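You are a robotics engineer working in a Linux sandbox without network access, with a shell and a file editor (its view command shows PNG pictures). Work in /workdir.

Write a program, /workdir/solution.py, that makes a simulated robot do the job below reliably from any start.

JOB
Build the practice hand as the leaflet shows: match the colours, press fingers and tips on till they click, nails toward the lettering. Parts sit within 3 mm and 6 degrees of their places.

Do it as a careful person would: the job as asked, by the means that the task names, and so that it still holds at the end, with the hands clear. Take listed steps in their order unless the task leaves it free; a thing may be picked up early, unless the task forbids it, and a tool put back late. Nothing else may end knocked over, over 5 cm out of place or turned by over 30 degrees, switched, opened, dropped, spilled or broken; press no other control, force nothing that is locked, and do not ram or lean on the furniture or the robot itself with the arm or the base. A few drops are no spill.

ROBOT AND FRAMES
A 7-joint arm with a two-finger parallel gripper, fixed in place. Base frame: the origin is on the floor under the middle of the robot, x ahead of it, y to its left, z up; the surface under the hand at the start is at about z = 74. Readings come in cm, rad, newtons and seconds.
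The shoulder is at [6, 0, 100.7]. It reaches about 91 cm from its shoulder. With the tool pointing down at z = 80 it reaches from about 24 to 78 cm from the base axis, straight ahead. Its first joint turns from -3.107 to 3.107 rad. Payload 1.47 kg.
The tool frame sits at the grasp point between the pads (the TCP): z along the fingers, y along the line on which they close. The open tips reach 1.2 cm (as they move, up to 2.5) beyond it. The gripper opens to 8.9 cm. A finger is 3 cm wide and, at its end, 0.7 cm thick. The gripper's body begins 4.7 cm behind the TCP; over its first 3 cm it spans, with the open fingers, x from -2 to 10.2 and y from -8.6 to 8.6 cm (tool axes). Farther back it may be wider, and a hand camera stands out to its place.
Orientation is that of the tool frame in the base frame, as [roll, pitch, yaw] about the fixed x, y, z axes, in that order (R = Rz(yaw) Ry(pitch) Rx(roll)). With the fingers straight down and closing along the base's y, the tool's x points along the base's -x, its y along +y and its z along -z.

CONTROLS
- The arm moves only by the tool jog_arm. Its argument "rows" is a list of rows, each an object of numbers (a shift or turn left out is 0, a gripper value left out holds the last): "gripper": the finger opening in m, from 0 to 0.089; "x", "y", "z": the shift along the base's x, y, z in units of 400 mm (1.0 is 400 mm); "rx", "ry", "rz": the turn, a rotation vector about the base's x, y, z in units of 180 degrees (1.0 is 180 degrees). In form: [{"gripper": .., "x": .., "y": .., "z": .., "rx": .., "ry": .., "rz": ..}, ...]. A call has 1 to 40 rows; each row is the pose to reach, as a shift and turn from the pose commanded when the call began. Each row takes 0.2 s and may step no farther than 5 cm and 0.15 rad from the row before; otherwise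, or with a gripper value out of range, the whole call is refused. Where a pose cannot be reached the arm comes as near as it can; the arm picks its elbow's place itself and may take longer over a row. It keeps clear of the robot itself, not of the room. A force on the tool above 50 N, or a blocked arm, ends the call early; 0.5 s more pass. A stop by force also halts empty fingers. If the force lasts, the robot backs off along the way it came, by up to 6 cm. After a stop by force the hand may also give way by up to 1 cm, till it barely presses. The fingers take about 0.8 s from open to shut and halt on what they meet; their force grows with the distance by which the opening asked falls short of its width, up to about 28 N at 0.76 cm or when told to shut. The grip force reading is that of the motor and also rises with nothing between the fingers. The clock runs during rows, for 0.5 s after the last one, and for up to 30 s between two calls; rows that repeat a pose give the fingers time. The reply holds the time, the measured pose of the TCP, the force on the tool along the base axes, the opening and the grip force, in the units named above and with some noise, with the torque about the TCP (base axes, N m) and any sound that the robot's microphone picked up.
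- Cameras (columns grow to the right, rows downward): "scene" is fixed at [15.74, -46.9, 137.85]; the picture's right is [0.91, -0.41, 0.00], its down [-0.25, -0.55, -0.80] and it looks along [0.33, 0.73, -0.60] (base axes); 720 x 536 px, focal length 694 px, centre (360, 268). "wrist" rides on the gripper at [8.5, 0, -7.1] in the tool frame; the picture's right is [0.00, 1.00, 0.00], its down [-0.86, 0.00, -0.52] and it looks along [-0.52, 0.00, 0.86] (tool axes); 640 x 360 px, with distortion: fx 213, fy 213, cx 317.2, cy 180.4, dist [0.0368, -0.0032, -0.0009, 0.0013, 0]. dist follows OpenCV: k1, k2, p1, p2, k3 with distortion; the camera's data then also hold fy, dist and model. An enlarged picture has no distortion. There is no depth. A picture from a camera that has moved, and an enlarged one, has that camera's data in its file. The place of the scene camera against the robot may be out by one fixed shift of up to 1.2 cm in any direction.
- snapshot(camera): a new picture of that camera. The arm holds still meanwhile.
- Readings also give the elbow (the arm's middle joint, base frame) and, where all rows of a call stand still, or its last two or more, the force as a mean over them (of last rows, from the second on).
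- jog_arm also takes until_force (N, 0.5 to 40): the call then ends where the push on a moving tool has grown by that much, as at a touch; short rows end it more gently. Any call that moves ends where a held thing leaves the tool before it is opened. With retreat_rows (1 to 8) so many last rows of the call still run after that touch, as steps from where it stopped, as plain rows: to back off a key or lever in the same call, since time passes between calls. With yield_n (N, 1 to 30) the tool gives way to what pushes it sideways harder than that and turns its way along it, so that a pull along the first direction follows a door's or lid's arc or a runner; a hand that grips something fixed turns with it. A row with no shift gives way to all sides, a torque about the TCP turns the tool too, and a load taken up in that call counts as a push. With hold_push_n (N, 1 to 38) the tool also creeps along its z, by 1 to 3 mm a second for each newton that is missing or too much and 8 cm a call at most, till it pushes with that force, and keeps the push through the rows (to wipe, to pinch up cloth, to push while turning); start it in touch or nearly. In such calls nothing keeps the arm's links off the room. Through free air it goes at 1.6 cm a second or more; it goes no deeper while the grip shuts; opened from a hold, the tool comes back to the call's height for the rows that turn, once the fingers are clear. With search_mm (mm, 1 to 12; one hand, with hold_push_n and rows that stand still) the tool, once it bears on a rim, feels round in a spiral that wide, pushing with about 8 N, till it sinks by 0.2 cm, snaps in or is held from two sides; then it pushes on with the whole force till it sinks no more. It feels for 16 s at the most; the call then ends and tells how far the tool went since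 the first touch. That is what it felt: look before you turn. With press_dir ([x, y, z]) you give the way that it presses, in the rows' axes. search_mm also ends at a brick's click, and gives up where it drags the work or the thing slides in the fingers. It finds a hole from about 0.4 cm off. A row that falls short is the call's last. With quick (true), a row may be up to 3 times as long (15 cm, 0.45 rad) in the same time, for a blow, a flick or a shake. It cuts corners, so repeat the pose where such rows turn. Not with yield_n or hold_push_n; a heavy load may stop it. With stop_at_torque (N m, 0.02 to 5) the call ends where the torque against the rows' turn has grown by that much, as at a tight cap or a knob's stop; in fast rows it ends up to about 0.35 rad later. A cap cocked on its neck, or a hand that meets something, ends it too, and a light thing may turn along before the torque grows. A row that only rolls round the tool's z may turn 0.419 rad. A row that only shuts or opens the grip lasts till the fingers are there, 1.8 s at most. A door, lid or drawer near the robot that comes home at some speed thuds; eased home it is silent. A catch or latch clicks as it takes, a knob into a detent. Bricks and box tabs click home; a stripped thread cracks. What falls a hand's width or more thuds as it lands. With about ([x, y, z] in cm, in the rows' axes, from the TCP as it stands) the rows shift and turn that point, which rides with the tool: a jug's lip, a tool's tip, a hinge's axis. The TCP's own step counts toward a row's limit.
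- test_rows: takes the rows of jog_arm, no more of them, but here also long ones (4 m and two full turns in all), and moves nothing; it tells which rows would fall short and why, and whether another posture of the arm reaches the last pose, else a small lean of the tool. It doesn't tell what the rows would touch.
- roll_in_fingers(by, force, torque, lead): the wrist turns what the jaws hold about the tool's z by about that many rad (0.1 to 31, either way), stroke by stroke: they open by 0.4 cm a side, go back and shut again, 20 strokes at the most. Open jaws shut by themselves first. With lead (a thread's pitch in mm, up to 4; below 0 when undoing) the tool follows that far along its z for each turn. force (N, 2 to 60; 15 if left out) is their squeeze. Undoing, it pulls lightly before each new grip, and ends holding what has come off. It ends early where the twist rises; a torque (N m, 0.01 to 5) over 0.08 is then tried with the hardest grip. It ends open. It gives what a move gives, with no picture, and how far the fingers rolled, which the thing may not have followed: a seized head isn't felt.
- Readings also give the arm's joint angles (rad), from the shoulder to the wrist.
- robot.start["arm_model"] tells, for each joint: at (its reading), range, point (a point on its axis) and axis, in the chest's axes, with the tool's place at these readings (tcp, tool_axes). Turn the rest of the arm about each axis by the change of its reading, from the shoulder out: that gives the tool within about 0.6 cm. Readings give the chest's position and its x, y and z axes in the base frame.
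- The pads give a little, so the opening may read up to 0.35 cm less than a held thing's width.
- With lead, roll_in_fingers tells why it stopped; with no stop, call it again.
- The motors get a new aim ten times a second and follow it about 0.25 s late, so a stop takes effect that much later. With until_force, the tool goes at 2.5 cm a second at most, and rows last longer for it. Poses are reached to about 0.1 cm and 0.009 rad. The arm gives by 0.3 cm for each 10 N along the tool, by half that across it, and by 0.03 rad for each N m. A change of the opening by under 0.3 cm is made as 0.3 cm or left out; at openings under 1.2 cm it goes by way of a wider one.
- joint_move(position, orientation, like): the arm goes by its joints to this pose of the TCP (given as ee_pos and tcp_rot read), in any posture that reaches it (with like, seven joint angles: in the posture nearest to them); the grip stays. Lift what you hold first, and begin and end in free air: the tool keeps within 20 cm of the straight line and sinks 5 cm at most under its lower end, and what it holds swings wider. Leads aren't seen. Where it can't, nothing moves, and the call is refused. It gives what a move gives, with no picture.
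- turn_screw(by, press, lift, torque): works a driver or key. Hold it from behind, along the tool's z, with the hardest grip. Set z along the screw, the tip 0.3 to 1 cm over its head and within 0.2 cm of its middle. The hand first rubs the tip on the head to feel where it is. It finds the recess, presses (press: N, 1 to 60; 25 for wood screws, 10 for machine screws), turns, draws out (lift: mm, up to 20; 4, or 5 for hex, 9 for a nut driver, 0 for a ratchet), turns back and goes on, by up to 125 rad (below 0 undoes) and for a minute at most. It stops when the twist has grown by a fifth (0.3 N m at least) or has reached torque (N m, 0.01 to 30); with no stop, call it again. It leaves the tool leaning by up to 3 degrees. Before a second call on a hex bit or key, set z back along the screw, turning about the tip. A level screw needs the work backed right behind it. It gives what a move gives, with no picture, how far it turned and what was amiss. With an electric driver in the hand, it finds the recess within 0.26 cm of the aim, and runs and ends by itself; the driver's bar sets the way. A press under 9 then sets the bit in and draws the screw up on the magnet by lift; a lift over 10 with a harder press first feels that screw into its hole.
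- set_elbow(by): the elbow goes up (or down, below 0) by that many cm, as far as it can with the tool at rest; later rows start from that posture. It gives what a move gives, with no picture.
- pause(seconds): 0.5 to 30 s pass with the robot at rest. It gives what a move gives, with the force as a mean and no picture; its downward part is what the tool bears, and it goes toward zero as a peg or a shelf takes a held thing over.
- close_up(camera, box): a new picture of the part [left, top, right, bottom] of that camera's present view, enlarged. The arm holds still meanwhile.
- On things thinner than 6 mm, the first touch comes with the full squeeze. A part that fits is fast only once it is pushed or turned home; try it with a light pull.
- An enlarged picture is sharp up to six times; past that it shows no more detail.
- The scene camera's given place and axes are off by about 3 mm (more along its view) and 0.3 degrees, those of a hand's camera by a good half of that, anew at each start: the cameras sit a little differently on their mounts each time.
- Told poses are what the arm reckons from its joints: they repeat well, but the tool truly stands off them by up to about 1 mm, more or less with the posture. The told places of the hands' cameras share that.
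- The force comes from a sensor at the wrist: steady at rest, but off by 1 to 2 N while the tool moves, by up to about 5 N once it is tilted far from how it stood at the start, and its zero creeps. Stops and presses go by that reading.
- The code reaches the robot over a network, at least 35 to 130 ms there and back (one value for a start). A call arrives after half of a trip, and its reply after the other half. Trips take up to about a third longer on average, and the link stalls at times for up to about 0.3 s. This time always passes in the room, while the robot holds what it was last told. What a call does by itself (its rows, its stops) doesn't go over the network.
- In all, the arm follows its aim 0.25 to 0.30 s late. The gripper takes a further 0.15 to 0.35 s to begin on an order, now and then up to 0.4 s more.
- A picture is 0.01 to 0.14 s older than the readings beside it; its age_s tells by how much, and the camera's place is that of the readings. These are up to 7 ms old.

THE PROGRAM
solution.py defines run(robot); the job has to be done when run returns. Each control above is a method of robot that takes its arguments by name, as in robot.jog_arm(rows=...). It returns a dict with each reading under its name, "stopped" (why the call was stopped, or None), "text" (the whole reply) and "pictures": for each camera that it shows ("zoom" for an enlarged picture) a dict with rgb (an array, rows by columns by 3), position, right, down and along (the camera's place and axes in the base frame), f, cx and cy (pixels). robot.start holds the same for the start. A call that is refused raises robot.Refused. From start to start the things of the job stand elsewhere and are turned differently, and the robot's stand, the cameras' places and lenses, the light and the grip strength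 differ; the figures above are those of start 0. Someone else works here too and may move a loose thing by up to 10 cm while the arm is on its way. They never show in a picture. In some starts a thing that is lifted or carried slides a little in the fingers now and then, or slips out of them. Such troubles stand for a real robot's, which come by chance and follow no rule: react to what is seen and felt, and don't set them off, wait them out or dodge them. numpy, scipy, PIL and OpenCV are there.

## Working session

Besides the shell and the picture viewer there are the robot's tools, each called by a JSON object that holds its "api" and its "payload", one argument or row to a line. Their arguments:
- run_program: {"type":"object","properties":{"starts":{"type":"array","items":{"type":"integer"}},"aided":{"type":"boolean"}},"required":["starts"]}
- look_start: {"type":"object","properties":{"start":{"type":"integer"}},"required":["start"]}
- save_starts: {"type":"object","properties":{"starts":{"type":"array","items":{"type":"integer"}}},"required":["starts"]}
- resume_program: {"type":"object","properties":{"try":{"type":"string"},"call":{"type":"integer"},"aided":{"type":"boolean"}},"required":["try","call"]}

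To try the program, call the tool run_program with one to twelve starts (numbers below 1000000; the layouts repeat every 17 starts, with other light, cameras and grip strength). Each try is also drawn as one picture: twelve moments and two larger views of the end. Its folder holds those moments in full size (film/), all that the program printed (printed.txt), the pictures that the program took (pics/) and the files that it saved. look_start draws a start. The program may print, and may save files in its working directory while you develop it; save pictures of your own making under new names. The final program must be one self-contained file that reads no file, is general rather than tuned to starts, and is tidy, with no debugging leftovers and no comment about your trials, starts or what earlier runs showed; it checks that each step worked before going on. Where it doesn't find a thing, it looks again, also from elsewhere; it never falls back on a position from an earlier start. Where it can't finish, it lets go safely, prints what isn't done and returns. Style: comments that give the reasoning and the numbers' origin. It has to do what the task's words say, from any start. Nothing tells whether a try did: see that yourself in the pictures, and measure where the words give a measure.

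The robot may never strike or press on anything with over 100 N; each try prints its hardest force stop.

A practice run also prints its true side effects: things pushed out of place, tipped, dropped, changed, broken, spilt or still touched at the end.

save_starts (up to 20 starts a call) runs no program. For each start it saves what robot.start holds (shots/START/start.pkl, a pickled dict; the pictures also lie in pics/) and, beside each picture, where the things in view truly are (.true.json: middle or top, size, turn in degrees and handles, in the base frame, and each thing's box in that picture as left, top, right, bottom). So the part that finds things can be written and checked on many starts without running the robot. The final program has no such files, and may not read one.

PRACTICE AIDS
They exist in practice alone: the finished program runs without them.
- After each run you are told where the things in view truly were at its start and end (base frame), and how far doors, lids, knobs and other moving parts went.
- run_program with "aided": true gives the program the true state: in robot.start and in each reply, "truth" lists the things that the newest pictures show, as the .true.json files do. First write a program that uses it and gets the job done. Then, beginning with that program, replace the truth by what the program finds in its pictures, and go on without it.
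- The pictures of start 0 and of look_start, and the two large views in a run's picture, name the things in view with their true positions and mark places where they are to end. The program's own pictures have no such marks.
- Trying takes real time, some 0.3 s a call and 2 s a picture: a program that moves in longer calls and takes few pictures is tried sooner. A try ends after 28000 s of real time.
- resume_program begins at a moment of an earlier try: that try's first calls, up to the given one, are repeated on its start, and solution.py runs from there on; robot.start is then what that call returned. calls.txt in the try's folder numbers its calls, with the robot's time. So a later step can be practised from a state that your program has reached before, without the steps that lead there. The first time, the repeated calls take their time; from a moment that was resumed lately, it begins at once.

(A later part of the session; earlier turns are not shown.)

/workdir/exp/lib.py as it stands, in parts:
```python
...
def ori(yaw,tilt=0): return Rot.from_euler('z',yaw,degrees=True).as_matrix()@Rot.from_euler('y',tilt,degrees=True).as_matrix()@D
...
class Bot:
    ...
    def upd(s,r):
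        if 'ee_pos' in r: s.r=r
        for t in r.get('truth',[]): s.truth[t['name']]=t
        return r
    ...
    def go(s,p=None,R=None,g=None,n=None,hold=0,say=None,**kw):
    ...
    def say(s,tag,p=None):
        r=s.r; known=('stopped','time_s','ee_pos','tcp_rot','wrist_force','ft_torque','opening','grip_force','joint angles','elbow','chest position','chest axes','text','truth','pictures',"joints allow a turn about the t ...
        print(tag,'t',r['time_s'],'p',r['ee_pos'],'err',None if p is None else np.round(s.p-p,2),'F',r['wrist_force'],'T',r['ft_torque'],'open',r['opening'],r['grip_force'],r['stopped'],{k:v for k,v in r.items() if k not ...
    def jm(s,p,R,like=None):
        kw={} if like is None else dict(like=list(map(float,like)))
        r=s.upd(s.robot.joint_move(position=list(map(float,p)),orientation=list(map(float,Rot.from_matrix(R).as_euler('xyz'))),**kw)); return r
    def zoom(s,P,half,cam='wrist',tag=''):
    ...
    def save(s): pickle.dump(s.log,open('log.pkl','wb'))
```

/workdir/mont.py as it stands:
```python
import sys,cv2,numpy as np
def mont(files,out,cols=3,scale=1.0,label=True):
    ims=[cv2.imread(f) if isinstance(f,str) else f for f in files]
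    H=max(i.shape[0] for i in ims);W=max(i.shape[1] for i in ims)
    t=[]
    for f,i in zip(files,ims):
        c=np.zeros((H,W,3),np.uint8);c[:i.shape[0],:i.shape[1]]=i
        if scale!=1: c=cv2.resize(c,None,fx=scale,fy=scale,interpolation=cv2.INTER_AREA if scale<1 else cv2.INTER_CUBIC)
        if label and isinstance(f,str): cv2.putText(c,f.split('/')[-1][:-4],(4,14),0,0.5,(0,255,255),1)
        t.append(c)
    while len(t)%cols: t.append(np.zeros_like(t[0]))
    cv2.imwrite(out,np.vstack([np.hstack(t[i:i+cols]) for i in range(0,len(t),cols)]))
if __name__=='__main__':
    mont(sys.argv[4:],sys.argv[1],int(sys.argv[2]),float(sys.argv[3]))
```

View /workdir/view/a.png

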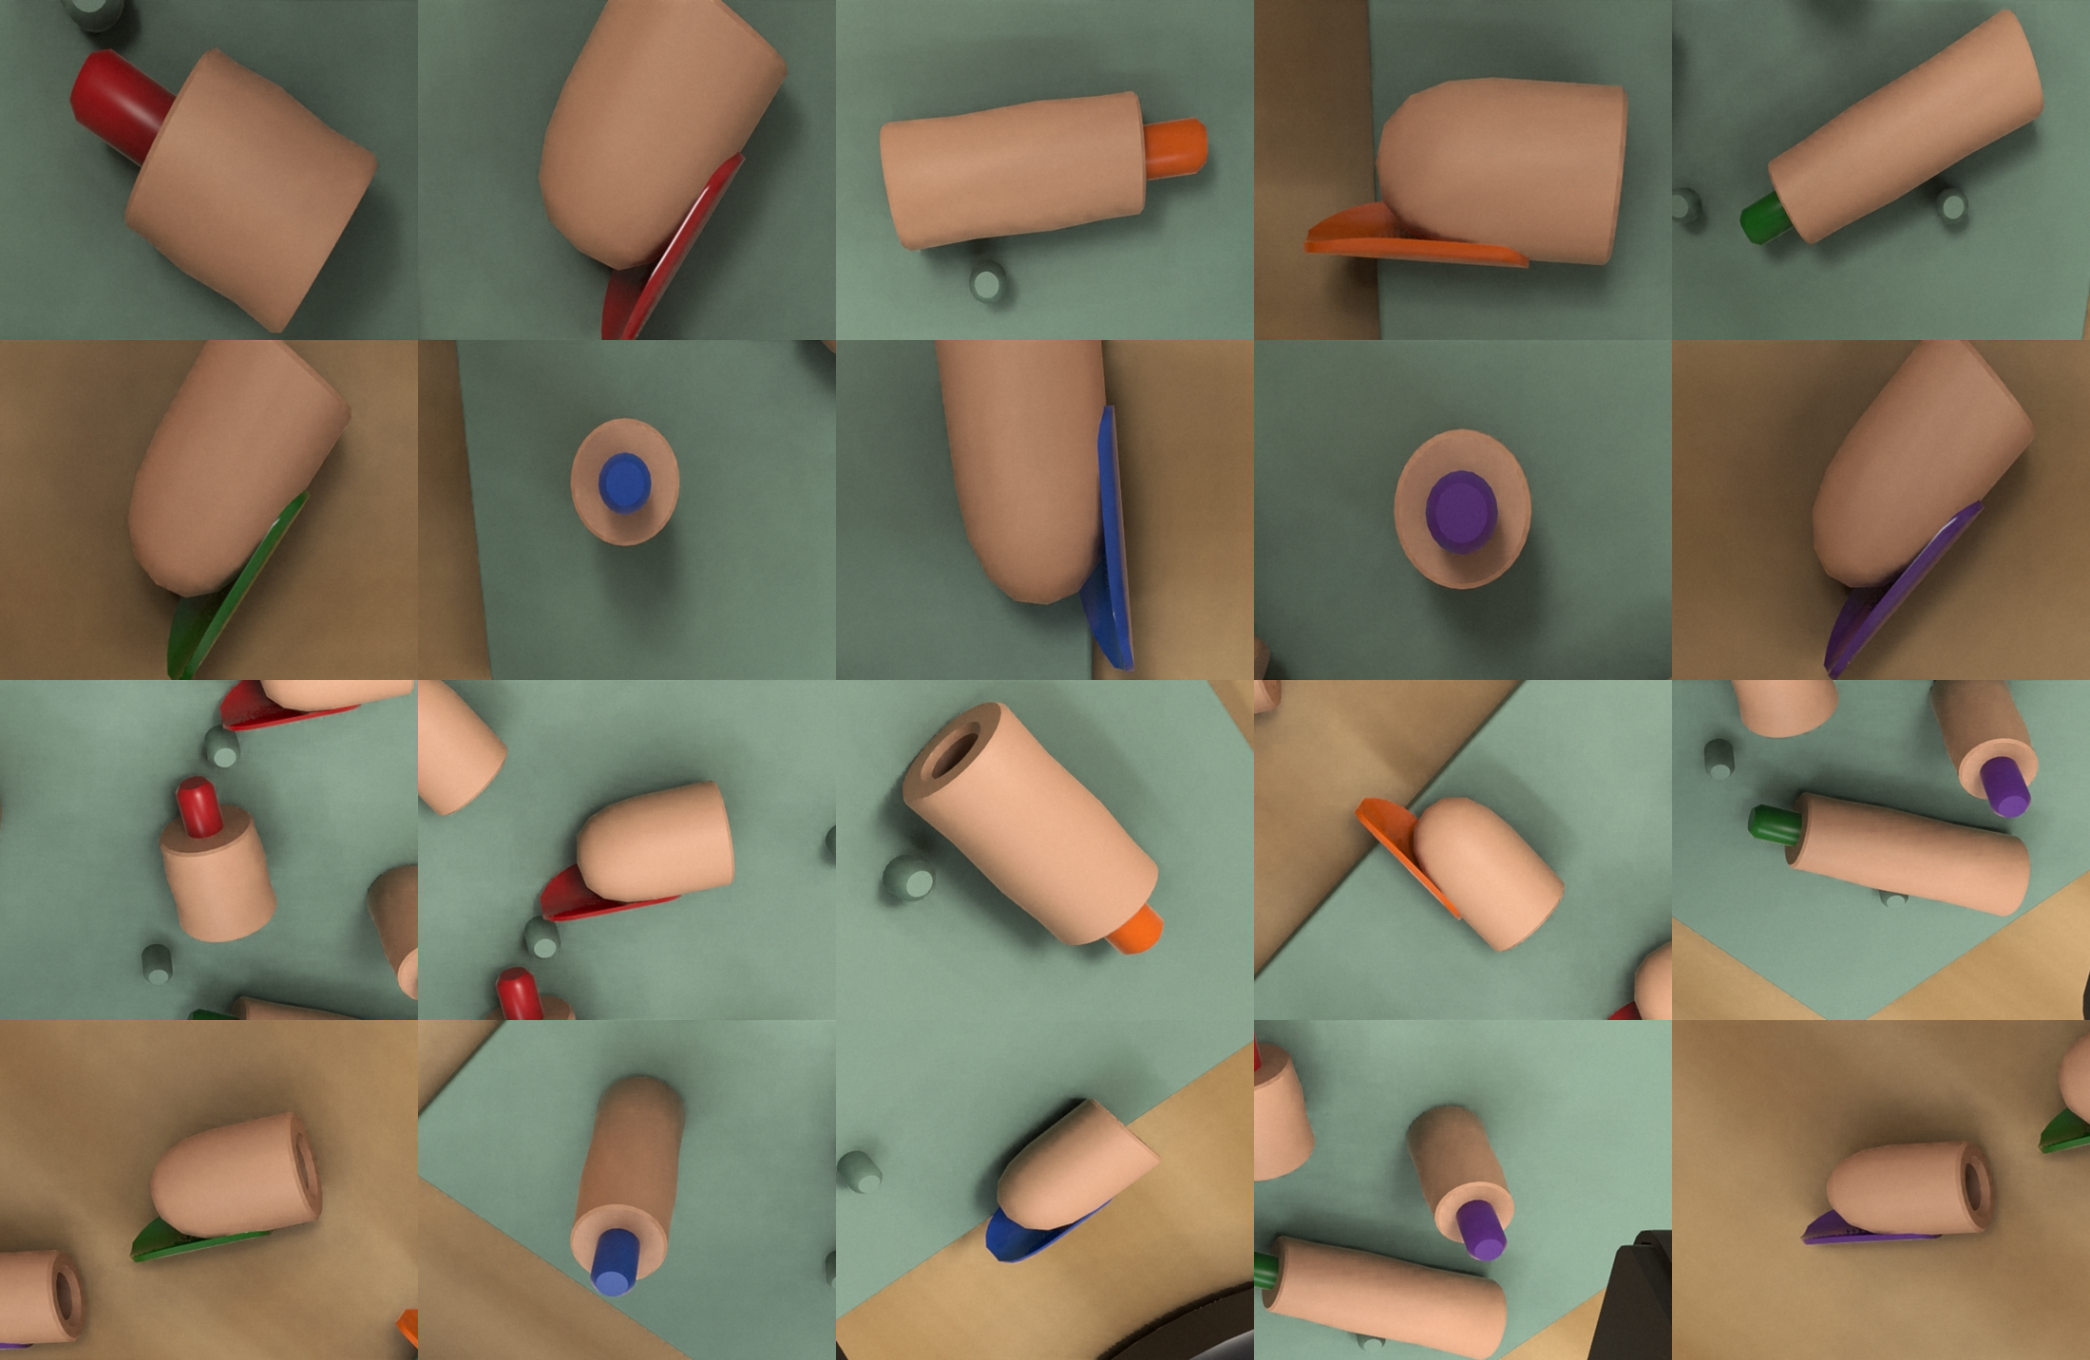

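View /workdir/view/b.png

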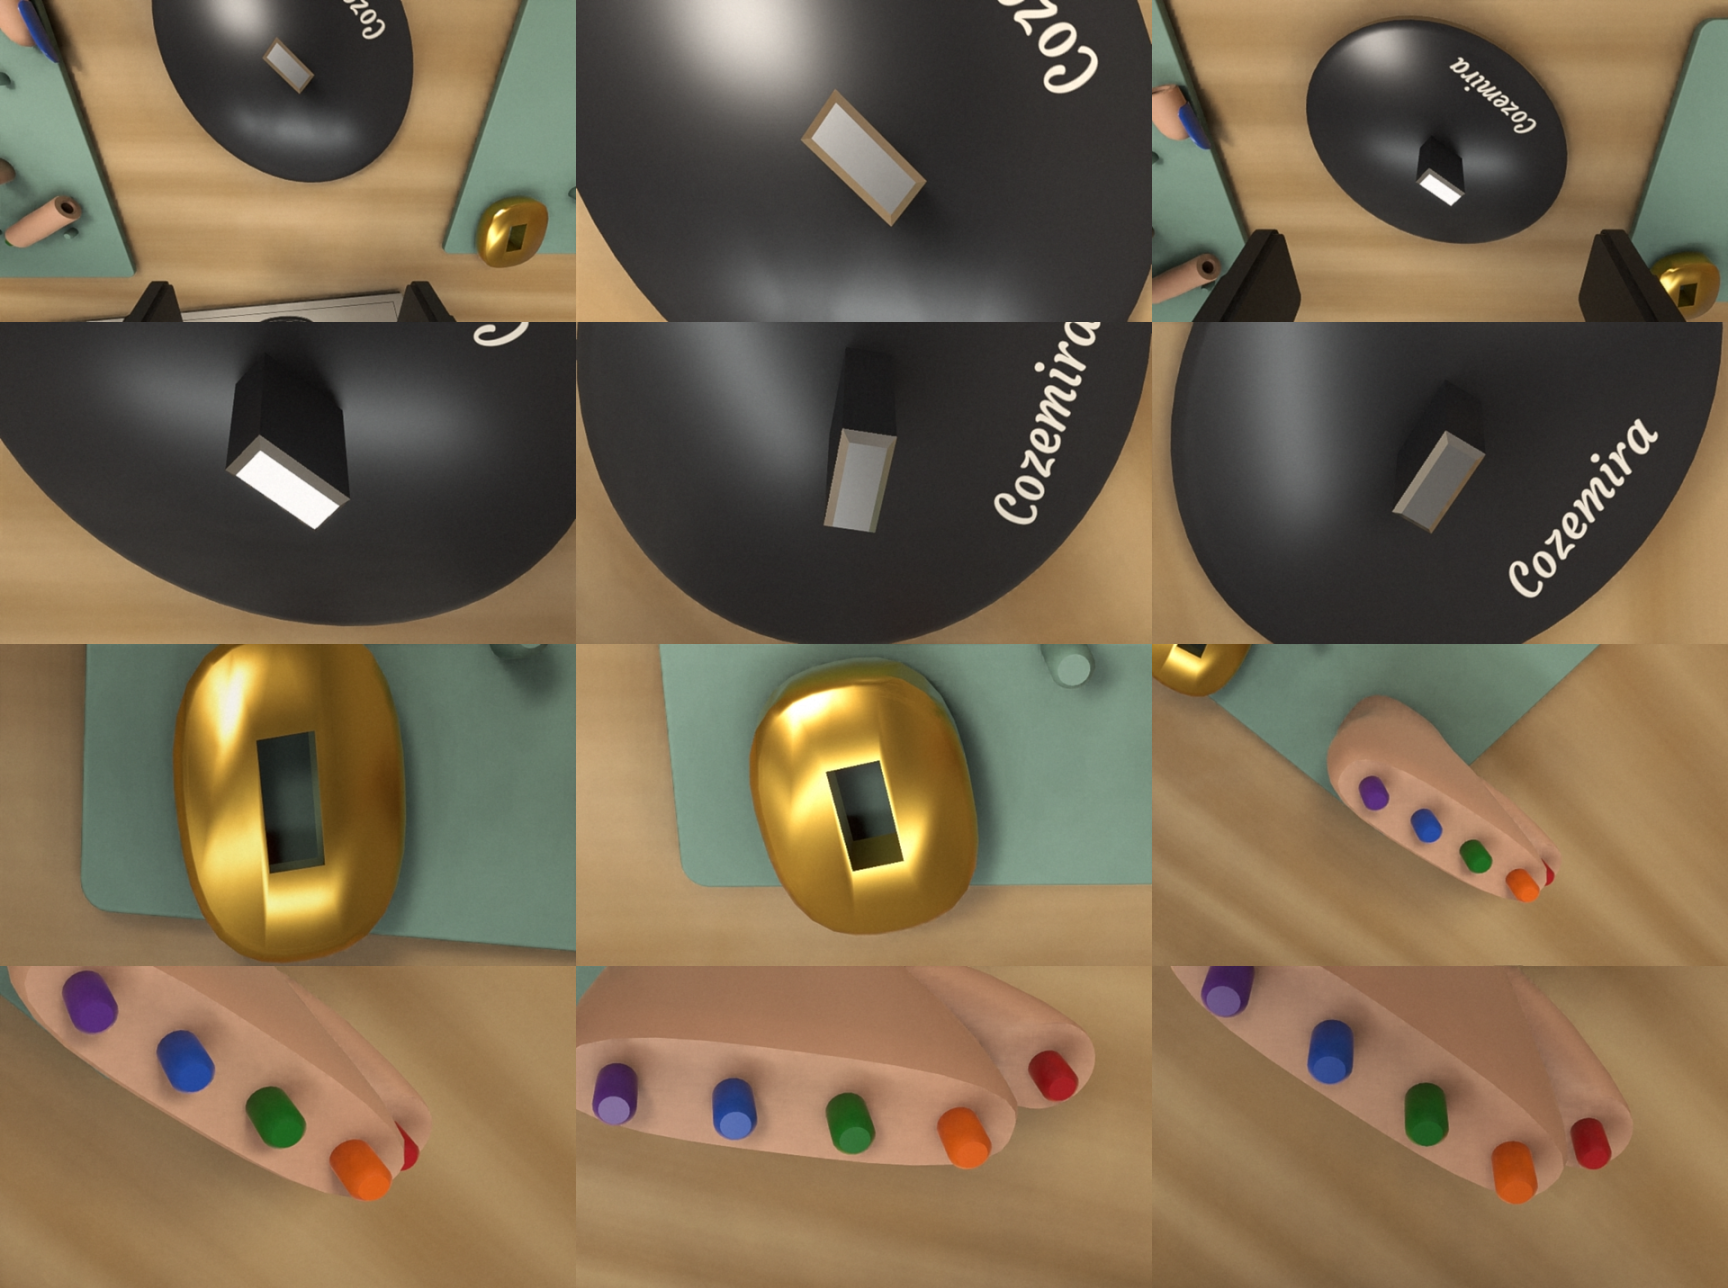

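```bash
cd /workdir; cat > meas.py <<'EOF'
import pickle,cv2,numpy as np
from mont import mont
def proj(pic,P):
    d=(np.asarray(P,float)-pic['position'])@np.array([pic['right'],pic['down'],pic['along']]).T
    return np.stack([pic['cx']+pic['f']*d[...,0]/d[...,2],pic['cy']+pic['f']*d[...,1]/d[...,2]],-1)
def rect(pic,o,u,v,ur,vr,res=100,grid=0.5):
    a=np.arange(ur[0],ur[1],1/res);b=np.arange(vr[1],vr[0],-1/res)
    P=np.array(o)+a[None,:,None]*np.array(u)+b[:,None,None]*np.array(v)
    m=proj(pic,P).astype(np.float32)-0.5
    im=cv2.remap(pic['rgb'][:,:,::-1].copy(),m[...,0],m[...,1],cv2.INTER_LINEAR)
    if grid:
        ov=im.copy()
        for x in np.arange(np.ceil(ur[0]/grid)*grid,ur[1],grid):
            X=int(round((x-ur[0])*res)); cv2.line(ov,(X,0),(X,im.shape[0]),(255,255,255),1)
            if abs(x-round(x))<1e-6: cv2.putText(im,'%g'%round(x),(X+2,12),0,0.4,(0,255,255),1);cv2.putText(ov,'%g'%round(x),(X+2,12),0,0.4,(0,255,255),1)
        for y in np.arange(np.ceil(vr[0]/grid)*grid,vr[1],grid):
            Y=int(round((vr[1]-y)*res)); cv2.line(ov,(0,Y),(im.shape[1],Y),(255,255,255),1)
            if abs(y-round(y))<1e-6: cv2.putText(im,'%g'%round(y),(2,Y-2),0,0.4,(0,255,255),1);cv2.putText(ov,'%g'%round(y),(2,Y-2),0,0.4,(0,255,255),1)
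        im=cv2.addWeighted(im,0.7,ov,0.3,0)
    return im
EOF
cat > exp/e2.py <<'EOF'
def run(robot):
    b=Bot(robot)
    # flat palm from above and from its ends, lying parts from above
    c=np.array(b.truth['plastic palm']['centre'])
    b.go([15,50,100],ori(70))
    for yaw,tilt,off,z in ((90,0,0,98),(90,-20,0,100),(90,-25,8,95),(60,-10,12,90),(120,-10,12,90),(0,0,12,90),(30,0,12,90)):
        R=ori(yaw,tilt); cam=c+ori(yaw)[:,0]*off; cam[2]=z
        b.go(cam-R@b.cam,R); b.zoom(c,7.5,tag='palm')
    for n in [n for n in b.truth if 'finger' in n or 'thumb' in n]:
        c=np.array(b.truth[n]['centre']); R=ori(30,-20)
        cam=c*[1,1,0]+[0,0,93]
        b.go(cam-R@b.cam,R); b.zoom(c,b.truth[n]['size'][2]*0.6,tag=n)
    # the gripper from its sides
    sc=b.scene['position']
    for yaw,g in ((0,8.9),(0,2.0),(90,2.0),(90,8.9),(180,2.0)):
        P=np.array([18,45,100.]); az=np.degrees(np.arctan2(*(sc-P)[1::-1]))
        R=Rot.from_euler('z',az,degrees=True).as_matrix()@Rot.from_euler('y',-50,degrees=True).as_matrix()@ori(yaw)
        try: b.jm(P,R)
        except robot.Refused as e: print(e); continue
        b.go(g=g,hold=3); b.zoom(b.p-R[:,2]*8,14,'scene',tag='grip'); b.zoom(b.p,4,'scene',tag='grip')
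    b.save()
EOF
cat exp/lib.py exp/e2.py > solution.py
```

```text
(no output)
```

{"api": "run_program", "payload": {
  "starts": [13],
  "aided": true
}}

```text
start 13: the program ran to its end; ended at 58 s after 55 calls; force stops 0; side effects: none; picture: runs/006_start13/film.png
truly, at the start (base frame, cm): hand base middle [23.3, 57.8, 76.7], turned 156.0 degrees; wrist ring middle [24.3, 80.1, 75.3], turned 122.0 degrees; plastic palm middle [0.0, 66.9, 75.5], turned 164.0 degrees; plastic thumb middle [53.7, 42.0, 75.0], turned -70.0 degrees; red nailed fingertip middle [52.1, 37.3, 74.9], turned -71.0 degrees; orange pegged finger middle [37.0, 46.1, 75.7], turned -24.0 degrees; orange nailed fingertip middle [41.9, 42.5, 75.6], turned 120.0 degrees; green pegged finger middle [37.0, 35.8, 75.7], turned -31.0 degrees; green nailed fingertip middle [58.1, 40.3, 74.8], turned 75.0 degrees; blue pegged finger middle [60.1, 44.7, 74.9], turned 111.0 degrees; blue nailed fingertip middle [39.0, 53.9, 75.6], turned 178.0 degrees; purple pegged finger middle [32.2, 41.7, 75.6], turned 127.0 degrees; purple nailed fingertip middle [44.4, 44.5, 75.5], turned -60.0 degrees; parts board middle [42.4, 46.7, 74.8], turned -45.0 degrees
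truly, at the end (base frame, cm): hand base middle [23.3, 57.8, 76.7], turned 156.0 degrees; wrist ring middle [24.3, 80.1, 75.3], turned 122.0 degrees; plastic palm middle [0.0, 66.9, 75.5], turned 164.0 degrees; plastic thumb middle [53.7, 42.0, 75.0], turned -70.0 degrees; red nailed fingertip middle [52.1, 37.3, 74.9], turned -71.0 degrees; orange pegged finger middle [37.0, 46.1, 75.7], turned -24.0 degrees; orange nailed fingertip middle [41.9, 42.5, 75.6], turned 120.0 degrees; green pegged finger middle [37.0, 35.8, 75.7], turned -31.0 degrees; green nailed fingertip middle [58.1, 40.3, 74.8], turned 75.0 degrees; blue pegged finger middle [60.1, 44.7, 74.9], turned 111.0 degrees; blue nailed fingertip middle [39.0, 53.9, 75.6], turned 178.0 degrees; purple pegged finger middle [32.2, 41.7, 75.6], turned 127.0 degrees; purple nailed fingertip middle [44.4, 44.5, 75.5], turned -60.0 degrees; parts board middle [42.4, 46.7, 74.8], turned -45.0 degrees; parts board middle [11.0, 78.1, 75.2], turned -45.0 degrees
go t 4.2 p [3.02, 70.34, 92.81] err [ 3.02 -5.06  1.91] F [0.1, 0.1, 0.3] T [-0.02, 0.0, 0.0] open 8.88 0.0 None {'out of reach, approached as far as the arm can': 'row 6 (row 6: the arm is stretched; short by 1.8 cm and 0.017 rad)'}
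go t 28.6 p [68.73, 49.05, 89.23] err [-0.39 -0.86 -0.01] F [0.1, 0.2, -0.2] T [-0.02, 0.0, 0.0] open 8.88 0.1 None {'out of reach, approached as far as the arm can': 'row 2 (row 2: the arm is stretched; short by 0.9 cm and 0.0 rad)'}
```

```bash
cd /workdir; python3 -c "
from meas import *
L=pickle.load(open('runs/006_start13/log.pkl','rb'))
ims=[l['pic']['rgb'][:,:,::-1] for l in L]
mont(ims[:6],'view/a.png',3,0.8)
G=[l for l in L if l['tag']=='grip']
out=[]
for i in (0,2,4,6):
    l=G[i];R=l['R'];u=R[:,1] if i<4 else R[:,0]
    print(i,l['opening'],R.T@(l['p']-l['pic']['position']))
    out.append(rect(l['pic'],l['p'],u,-R[:,2],(-11,12),(-4,24),res=24,grid=1))
mont(out,'view/b.png',4)
"
```

```text
0 8.88 [79.35065559  0.25303928 -5.21889151]
2 2.0 [79.35065559  0.25303928 -5.21889151]
4 2.0 [ 0.33148414 79.31961212 -5.19496408]
6 8.88 [ 0.33148414 79.31961212 -5.19496408]
```

View /workdir/view/a.png

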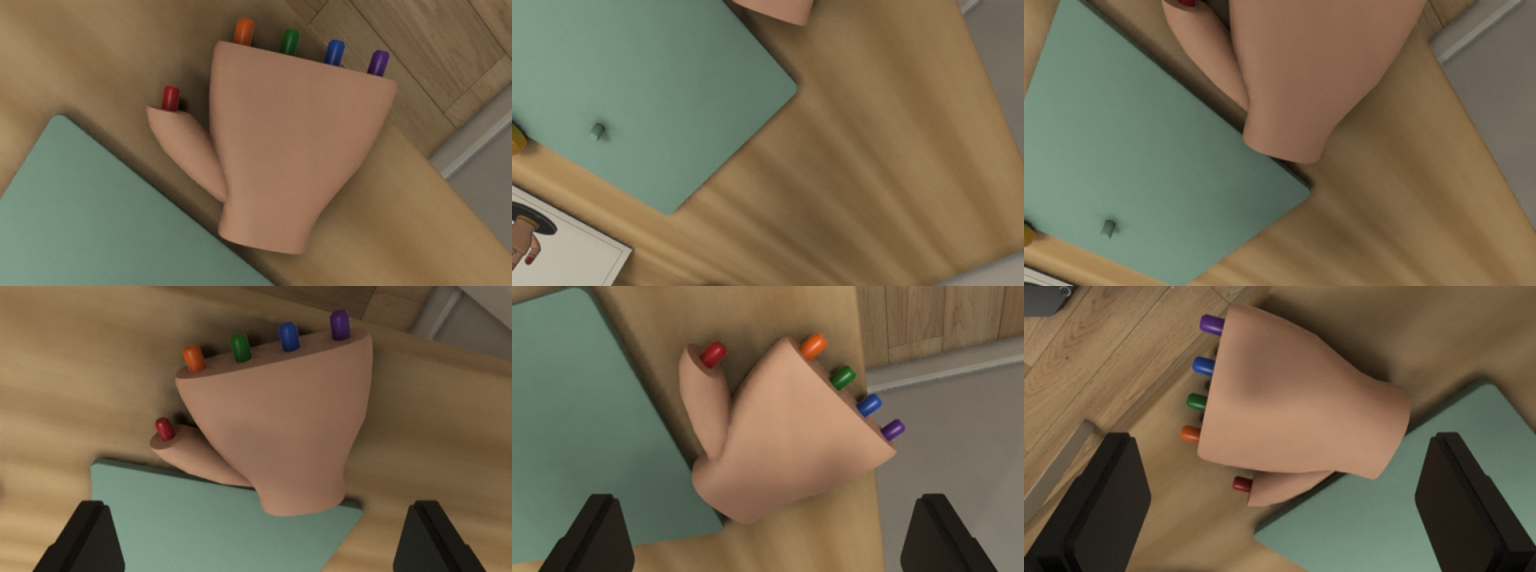

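View /workdir/view/b.png

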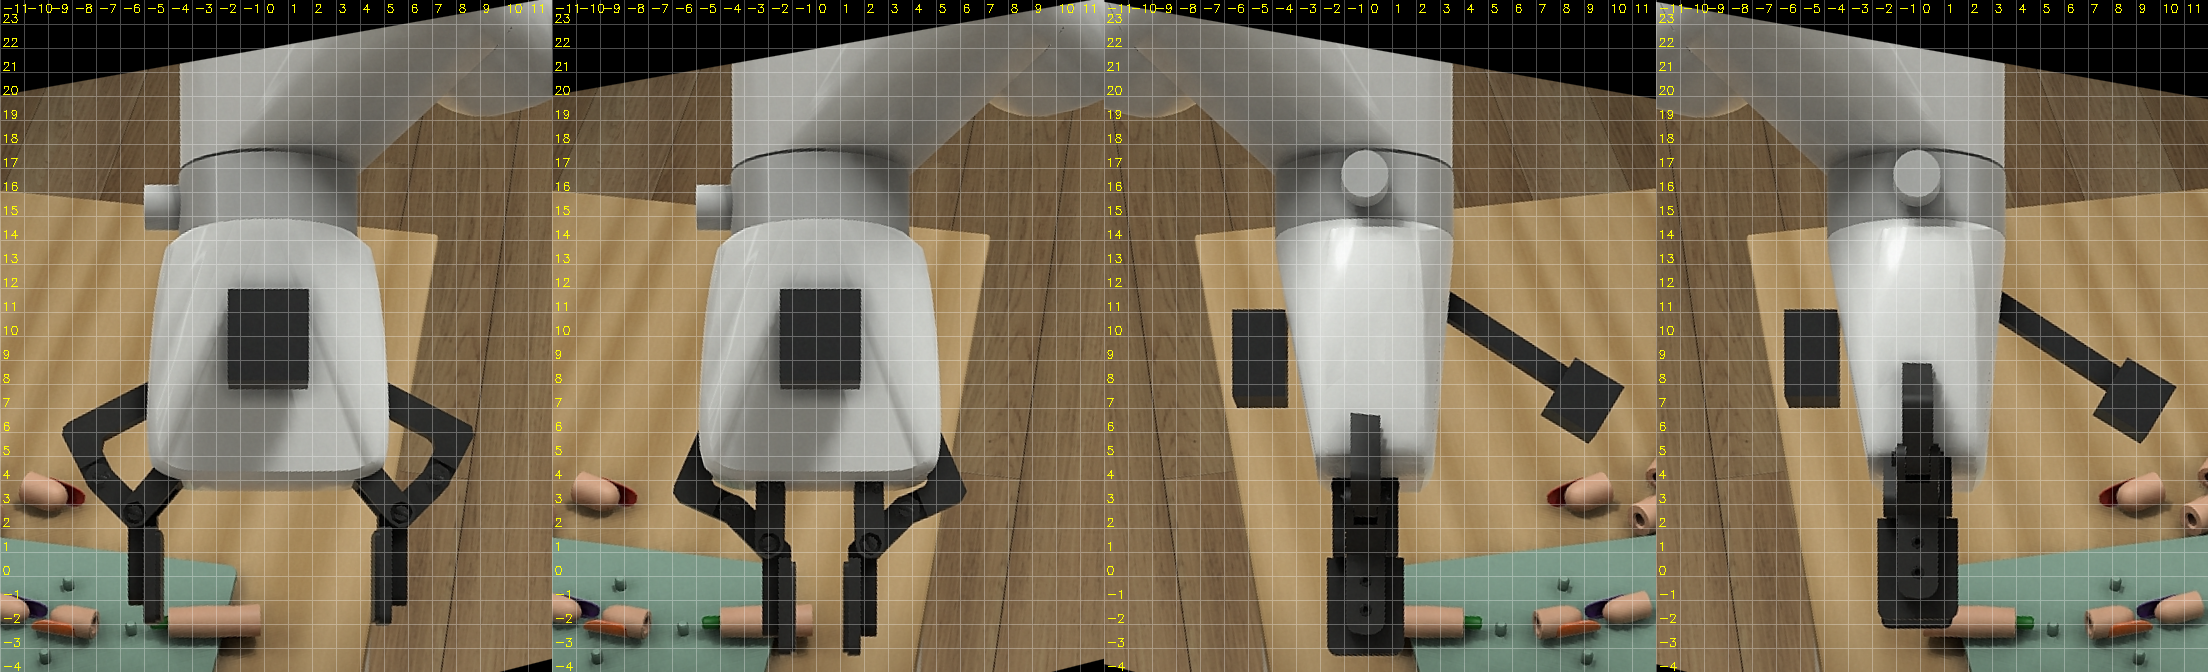

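```bash
cd /workdir; python3 -c "
from meas import *
L=pickle.load(open('runs/006_start13/log.pkl','rb'))
out=[]
def ax(t):
    y=np.radians(t['yaw']); return y
for l in L[7:17]:
    t=[t for t in l['truth'] if t['name']==l['tag']][0]
    c=np.array(t['centre']); pic=l['pic']
    # axis by colour
    im=rect(pic,c,[1,0,0],[0,1,0],(-4,4),(-4,4),res=20,grid=0)
    print(l['tag'],t['yaw'],t['tilt'],pic['position']-c)
    out.append(im)
mont(out,'view/a.png',5)
l=L[0];print(l['pic']['position'])
cv2.imwrite('view/b.png',rect(l['pic'],[0,66.9,75.5],[np.cos(np.radians(164)),np.sin(np.radians(164)),0],[-np.sin(np.radians(164)),np.cos(np.radians(164)),0],(-7,7),(-6,6),res=70,grid=0.5))
"
```

```text
plastic thumb -70.0 94 [-0.1   0.04 17.91]
red nailed fingertip -71.0 93 [-0.16 -0.02 18.03]
orange pegged finger -24.0 91 [-0.18  0.09 17.27]
orange nailed fingertip 120.0 92 [-0.02 -0.07 17.24]
green pegged finger -31.0 91 [-0.15 -0.06 17.19]
green nailed fingertip 75.0 92 [-0.07  0.   18.19]
blue pegged finger 111.0 91 [-0.51 -0.88 17.99]
blue nailed fingertip 178.0 92 [-0.03 -0.09 17.29]
purple pegged finger 127.0 92 [-0.16  0.12 17.3 ]
purple nailed fingertip -60.0 92 [-0.12 -0.04 17.58]
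[ 2.25 61.8  99.68]
```

View /workdir/view/a.png

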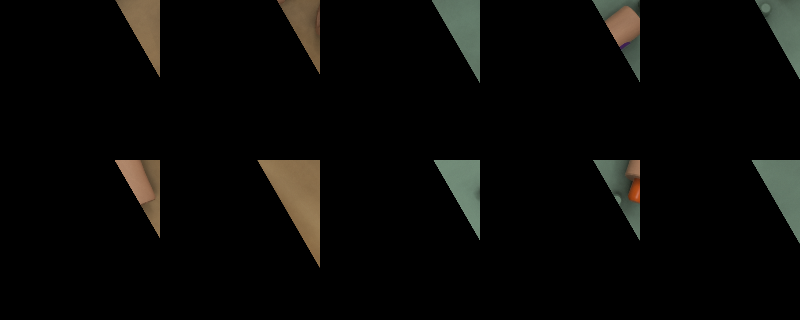

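View /workdir/view/b.png

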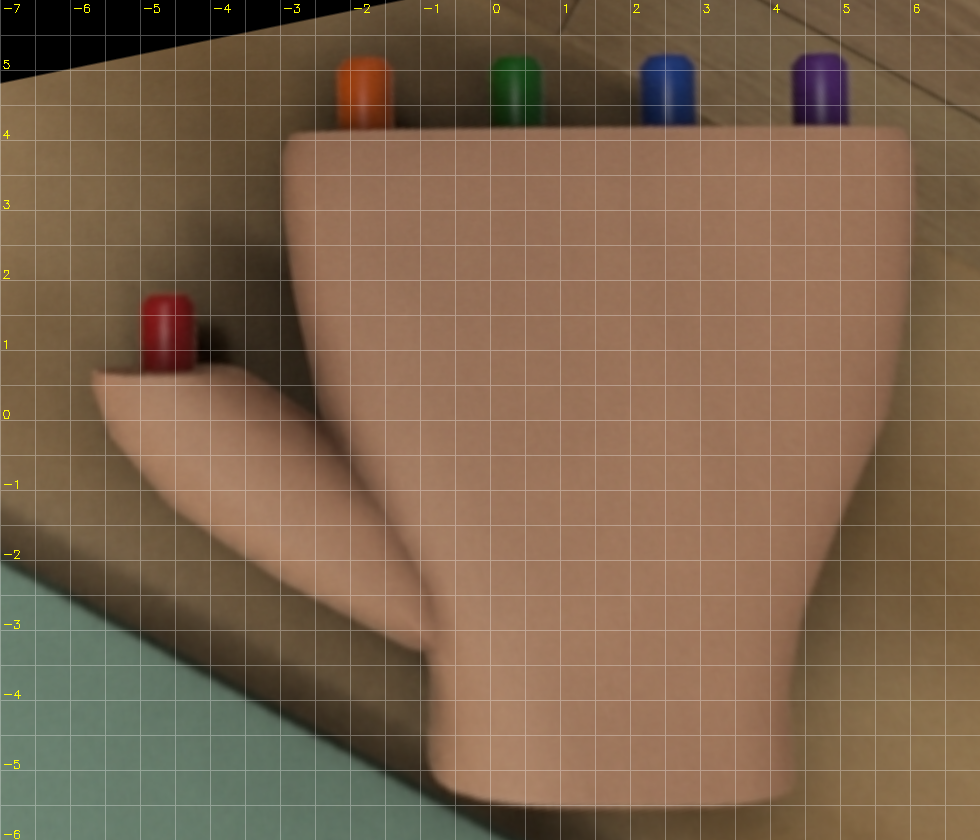

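```bash
cd /workdir; python3 -c "
from meas import *
L=pickle.load(open('runs/005_start0/log.pkl','rb'))
out=[]
for l in L[:10]:
    t=[t for t in l['truth'] if t['name']==l['tag']][0]
    if t['tilt']<45: continue
    c=np.array(t['centre']); pic=l['pic']; y=np.radians(t['yaw'])
    u=np.array([np.cos(y),np.sin(y),0]); v=np.array([-np.sin(y),np.cos(y),0])
    print(l['tag'],t['yaw'],t['tilt'],pic['position']-c)
    im=rect(pic,c,v,-u,(-3.4,3.4),(-1.4,1.4),res=140,grid=0.2); out.append(im)
mont(out,'view/a.png',2)
"
```

```text
plastic thumb -45.0 94 [-0.07 -0.02 16.19]
red nailed fingertip 47.0 93 [ 0.03 -0.21 16.16]
orange pegged finger 152.0 91 [-0.09 -0.08 16.23]
orange nailed fingertip -12.0 92 [-0.03  0.   16.41]
green pegged finger -150.0 91 [ 0.   -0.04 16.25]
green nailed fingertip 48.0 92 [-0.16 -0.09 16.96]
blue nailed fingertip 88.0 92 [-0.06 -0.07 16.3 ]
purple nailed fingertip 38.0 92 [ 0.05 -0.14 17.26]
```

View /workdir/view/a.png

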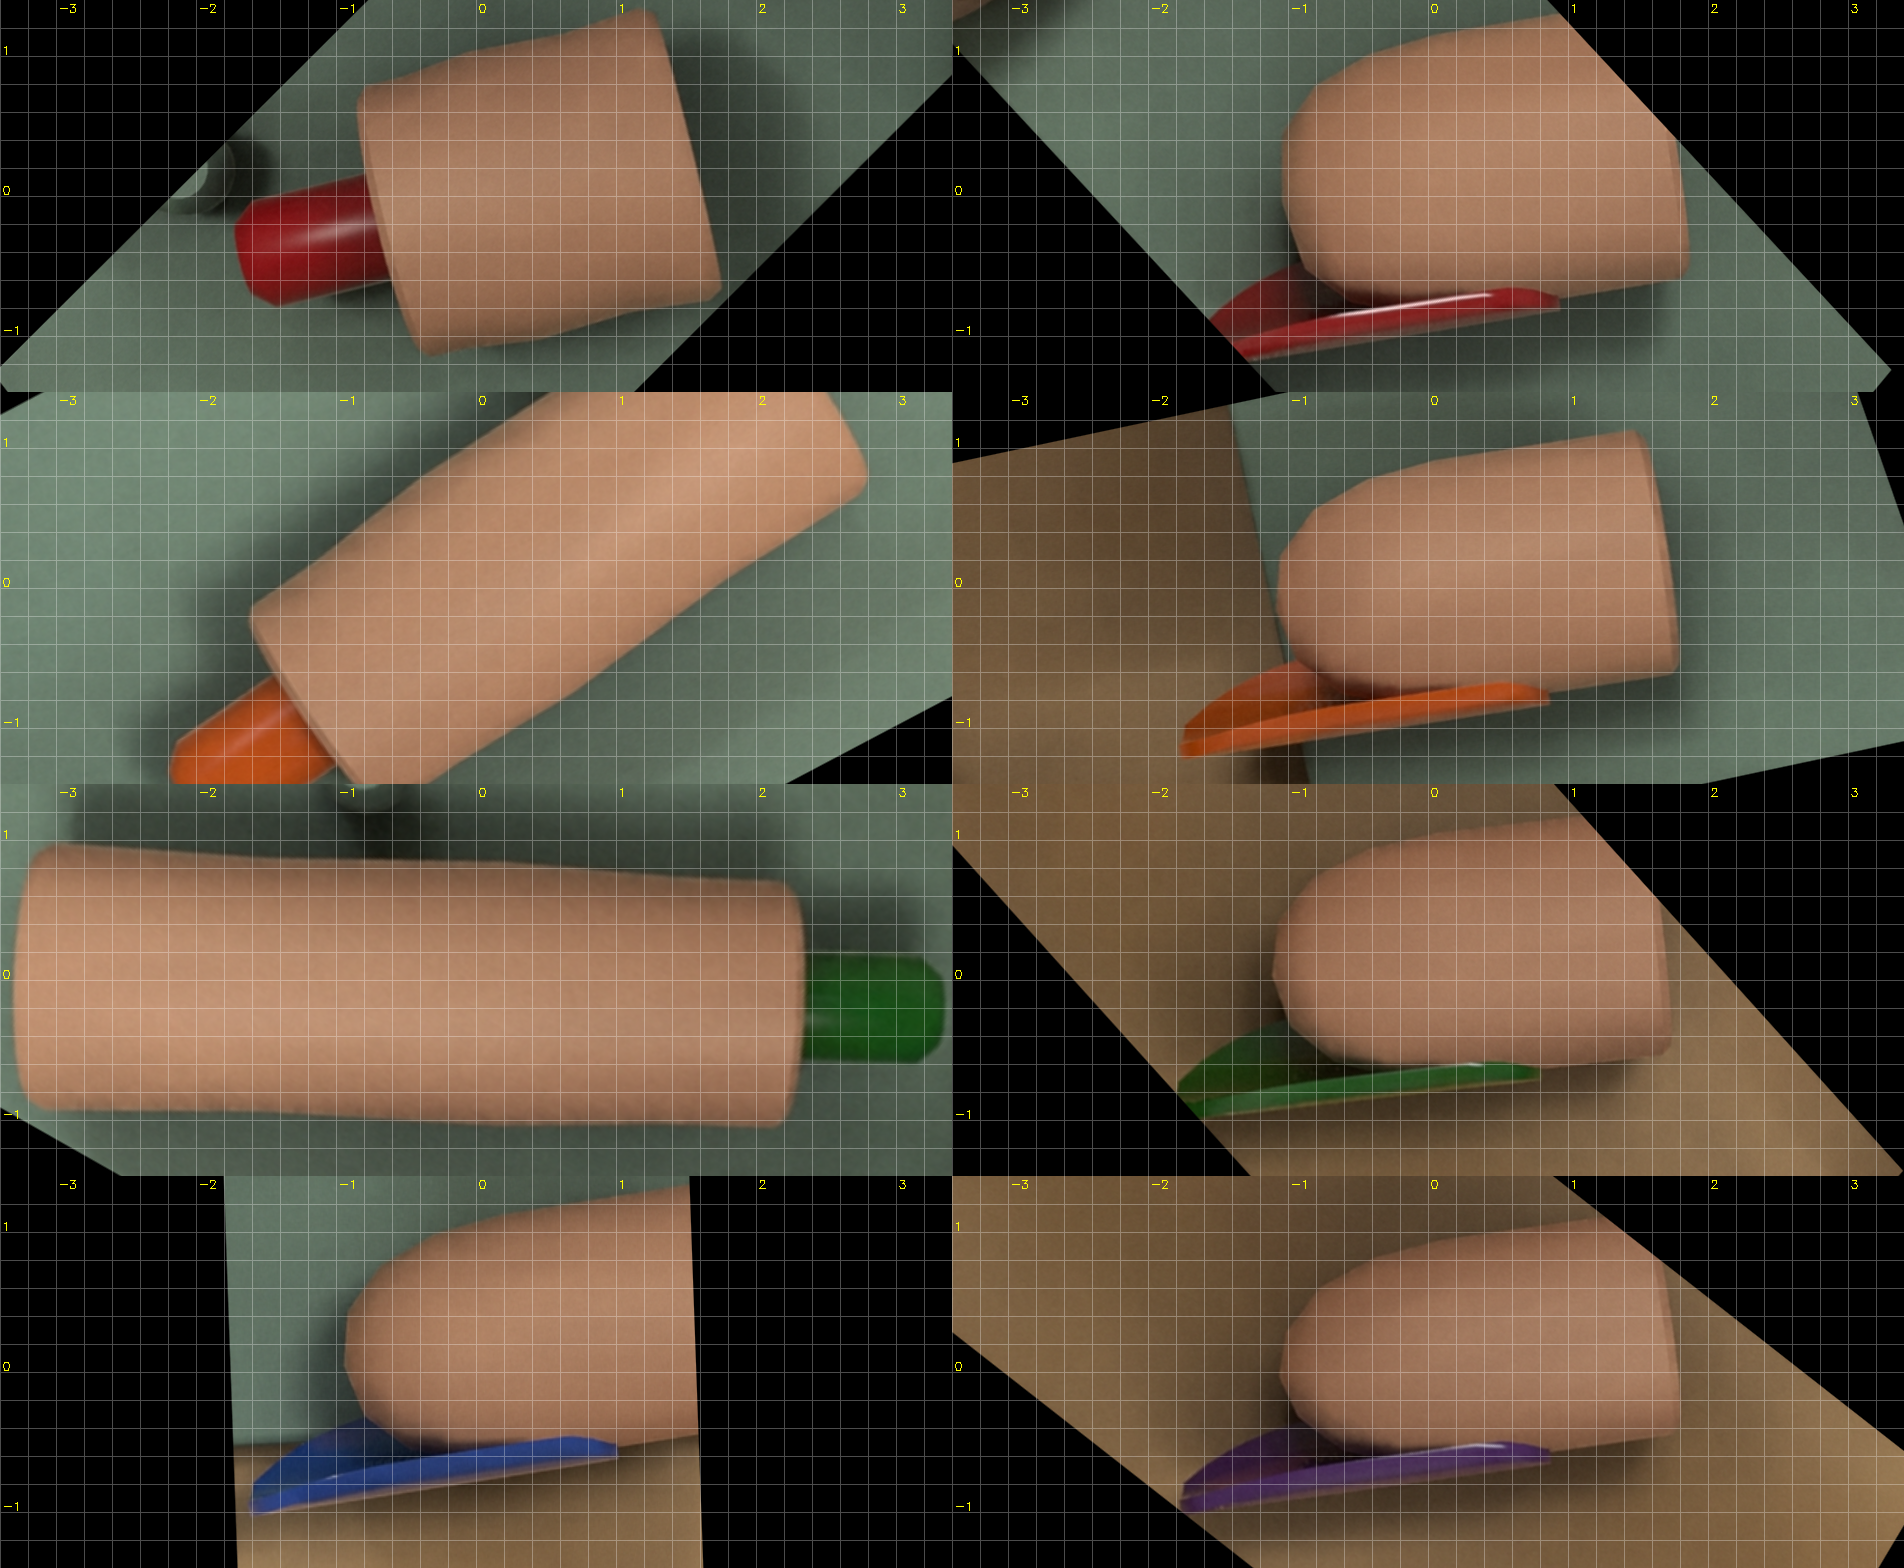

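```bash
cd /workdir
cat > exp/e3.py <<'EOF'
def run(robot):
    b=Bot(robot); T=b.truth
    P=np.array([t['centre'] for n,t in T.items() if 'finger' in n or 'thumb' in n]); c=(P.min(0)+P.max(0))/2
    def view(c,h,back,dy=0,halves=(12,),tag=''):
        d=c[:2]-[6,0]; yaw=np.degrees(np.arctan2(d[1],d[0])); u=np.array([*(d/np.linalg.norm(d)),0]); v=np.array([-u[1],u[0],0])
        r=min(np.linalg.norm(d)-back,52); cam=np.array([6,0,74+h])+u*r+v*dy
        tilt=np.degrees(np.arctan2(np.linalg.norm(d)-r,h)); R=ori(yaw,max(0,13-tilt))
        b.go(cam-R@b.cam,R,g=8.9)
        for off,half in halves: b.zoom(c+u*off,half,tag=tag)
    b.go(b.p*[1,1,0]+[0,0,110])
    view(np.array(T['plastic palm']['centre']),40,10,0,((0,14),(0,7)),'palm'); b.zoom(T['wrist ring']['centre'],7,tag='ring')
    view(np.array(T['hand base']['centre']),40,0,0,((0,12),(0,60)),'base')
    view(c,40,0,8,((-8,12),(8,12),(0,60)),'parts'); view(c,40,6,-8,((-8,12),(8,12)),'parts')
    r=b.upd(robot.snapshot(camera='scene')); b.log.append(dict(tag='scene',cam='scene',pic=r['pictures']['scene'],truth=list(T.values())))
    for g in (8.9,5,2):
        b.go(g=g,hold=3); b.zoom(b.p+b.R[:,2]*1.0,max(2,g*0.36),tag='jaws')
    b.save()
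EOF
cat exp/lib.py exp/e3.py > solution.py
```

```text
(no output)
```

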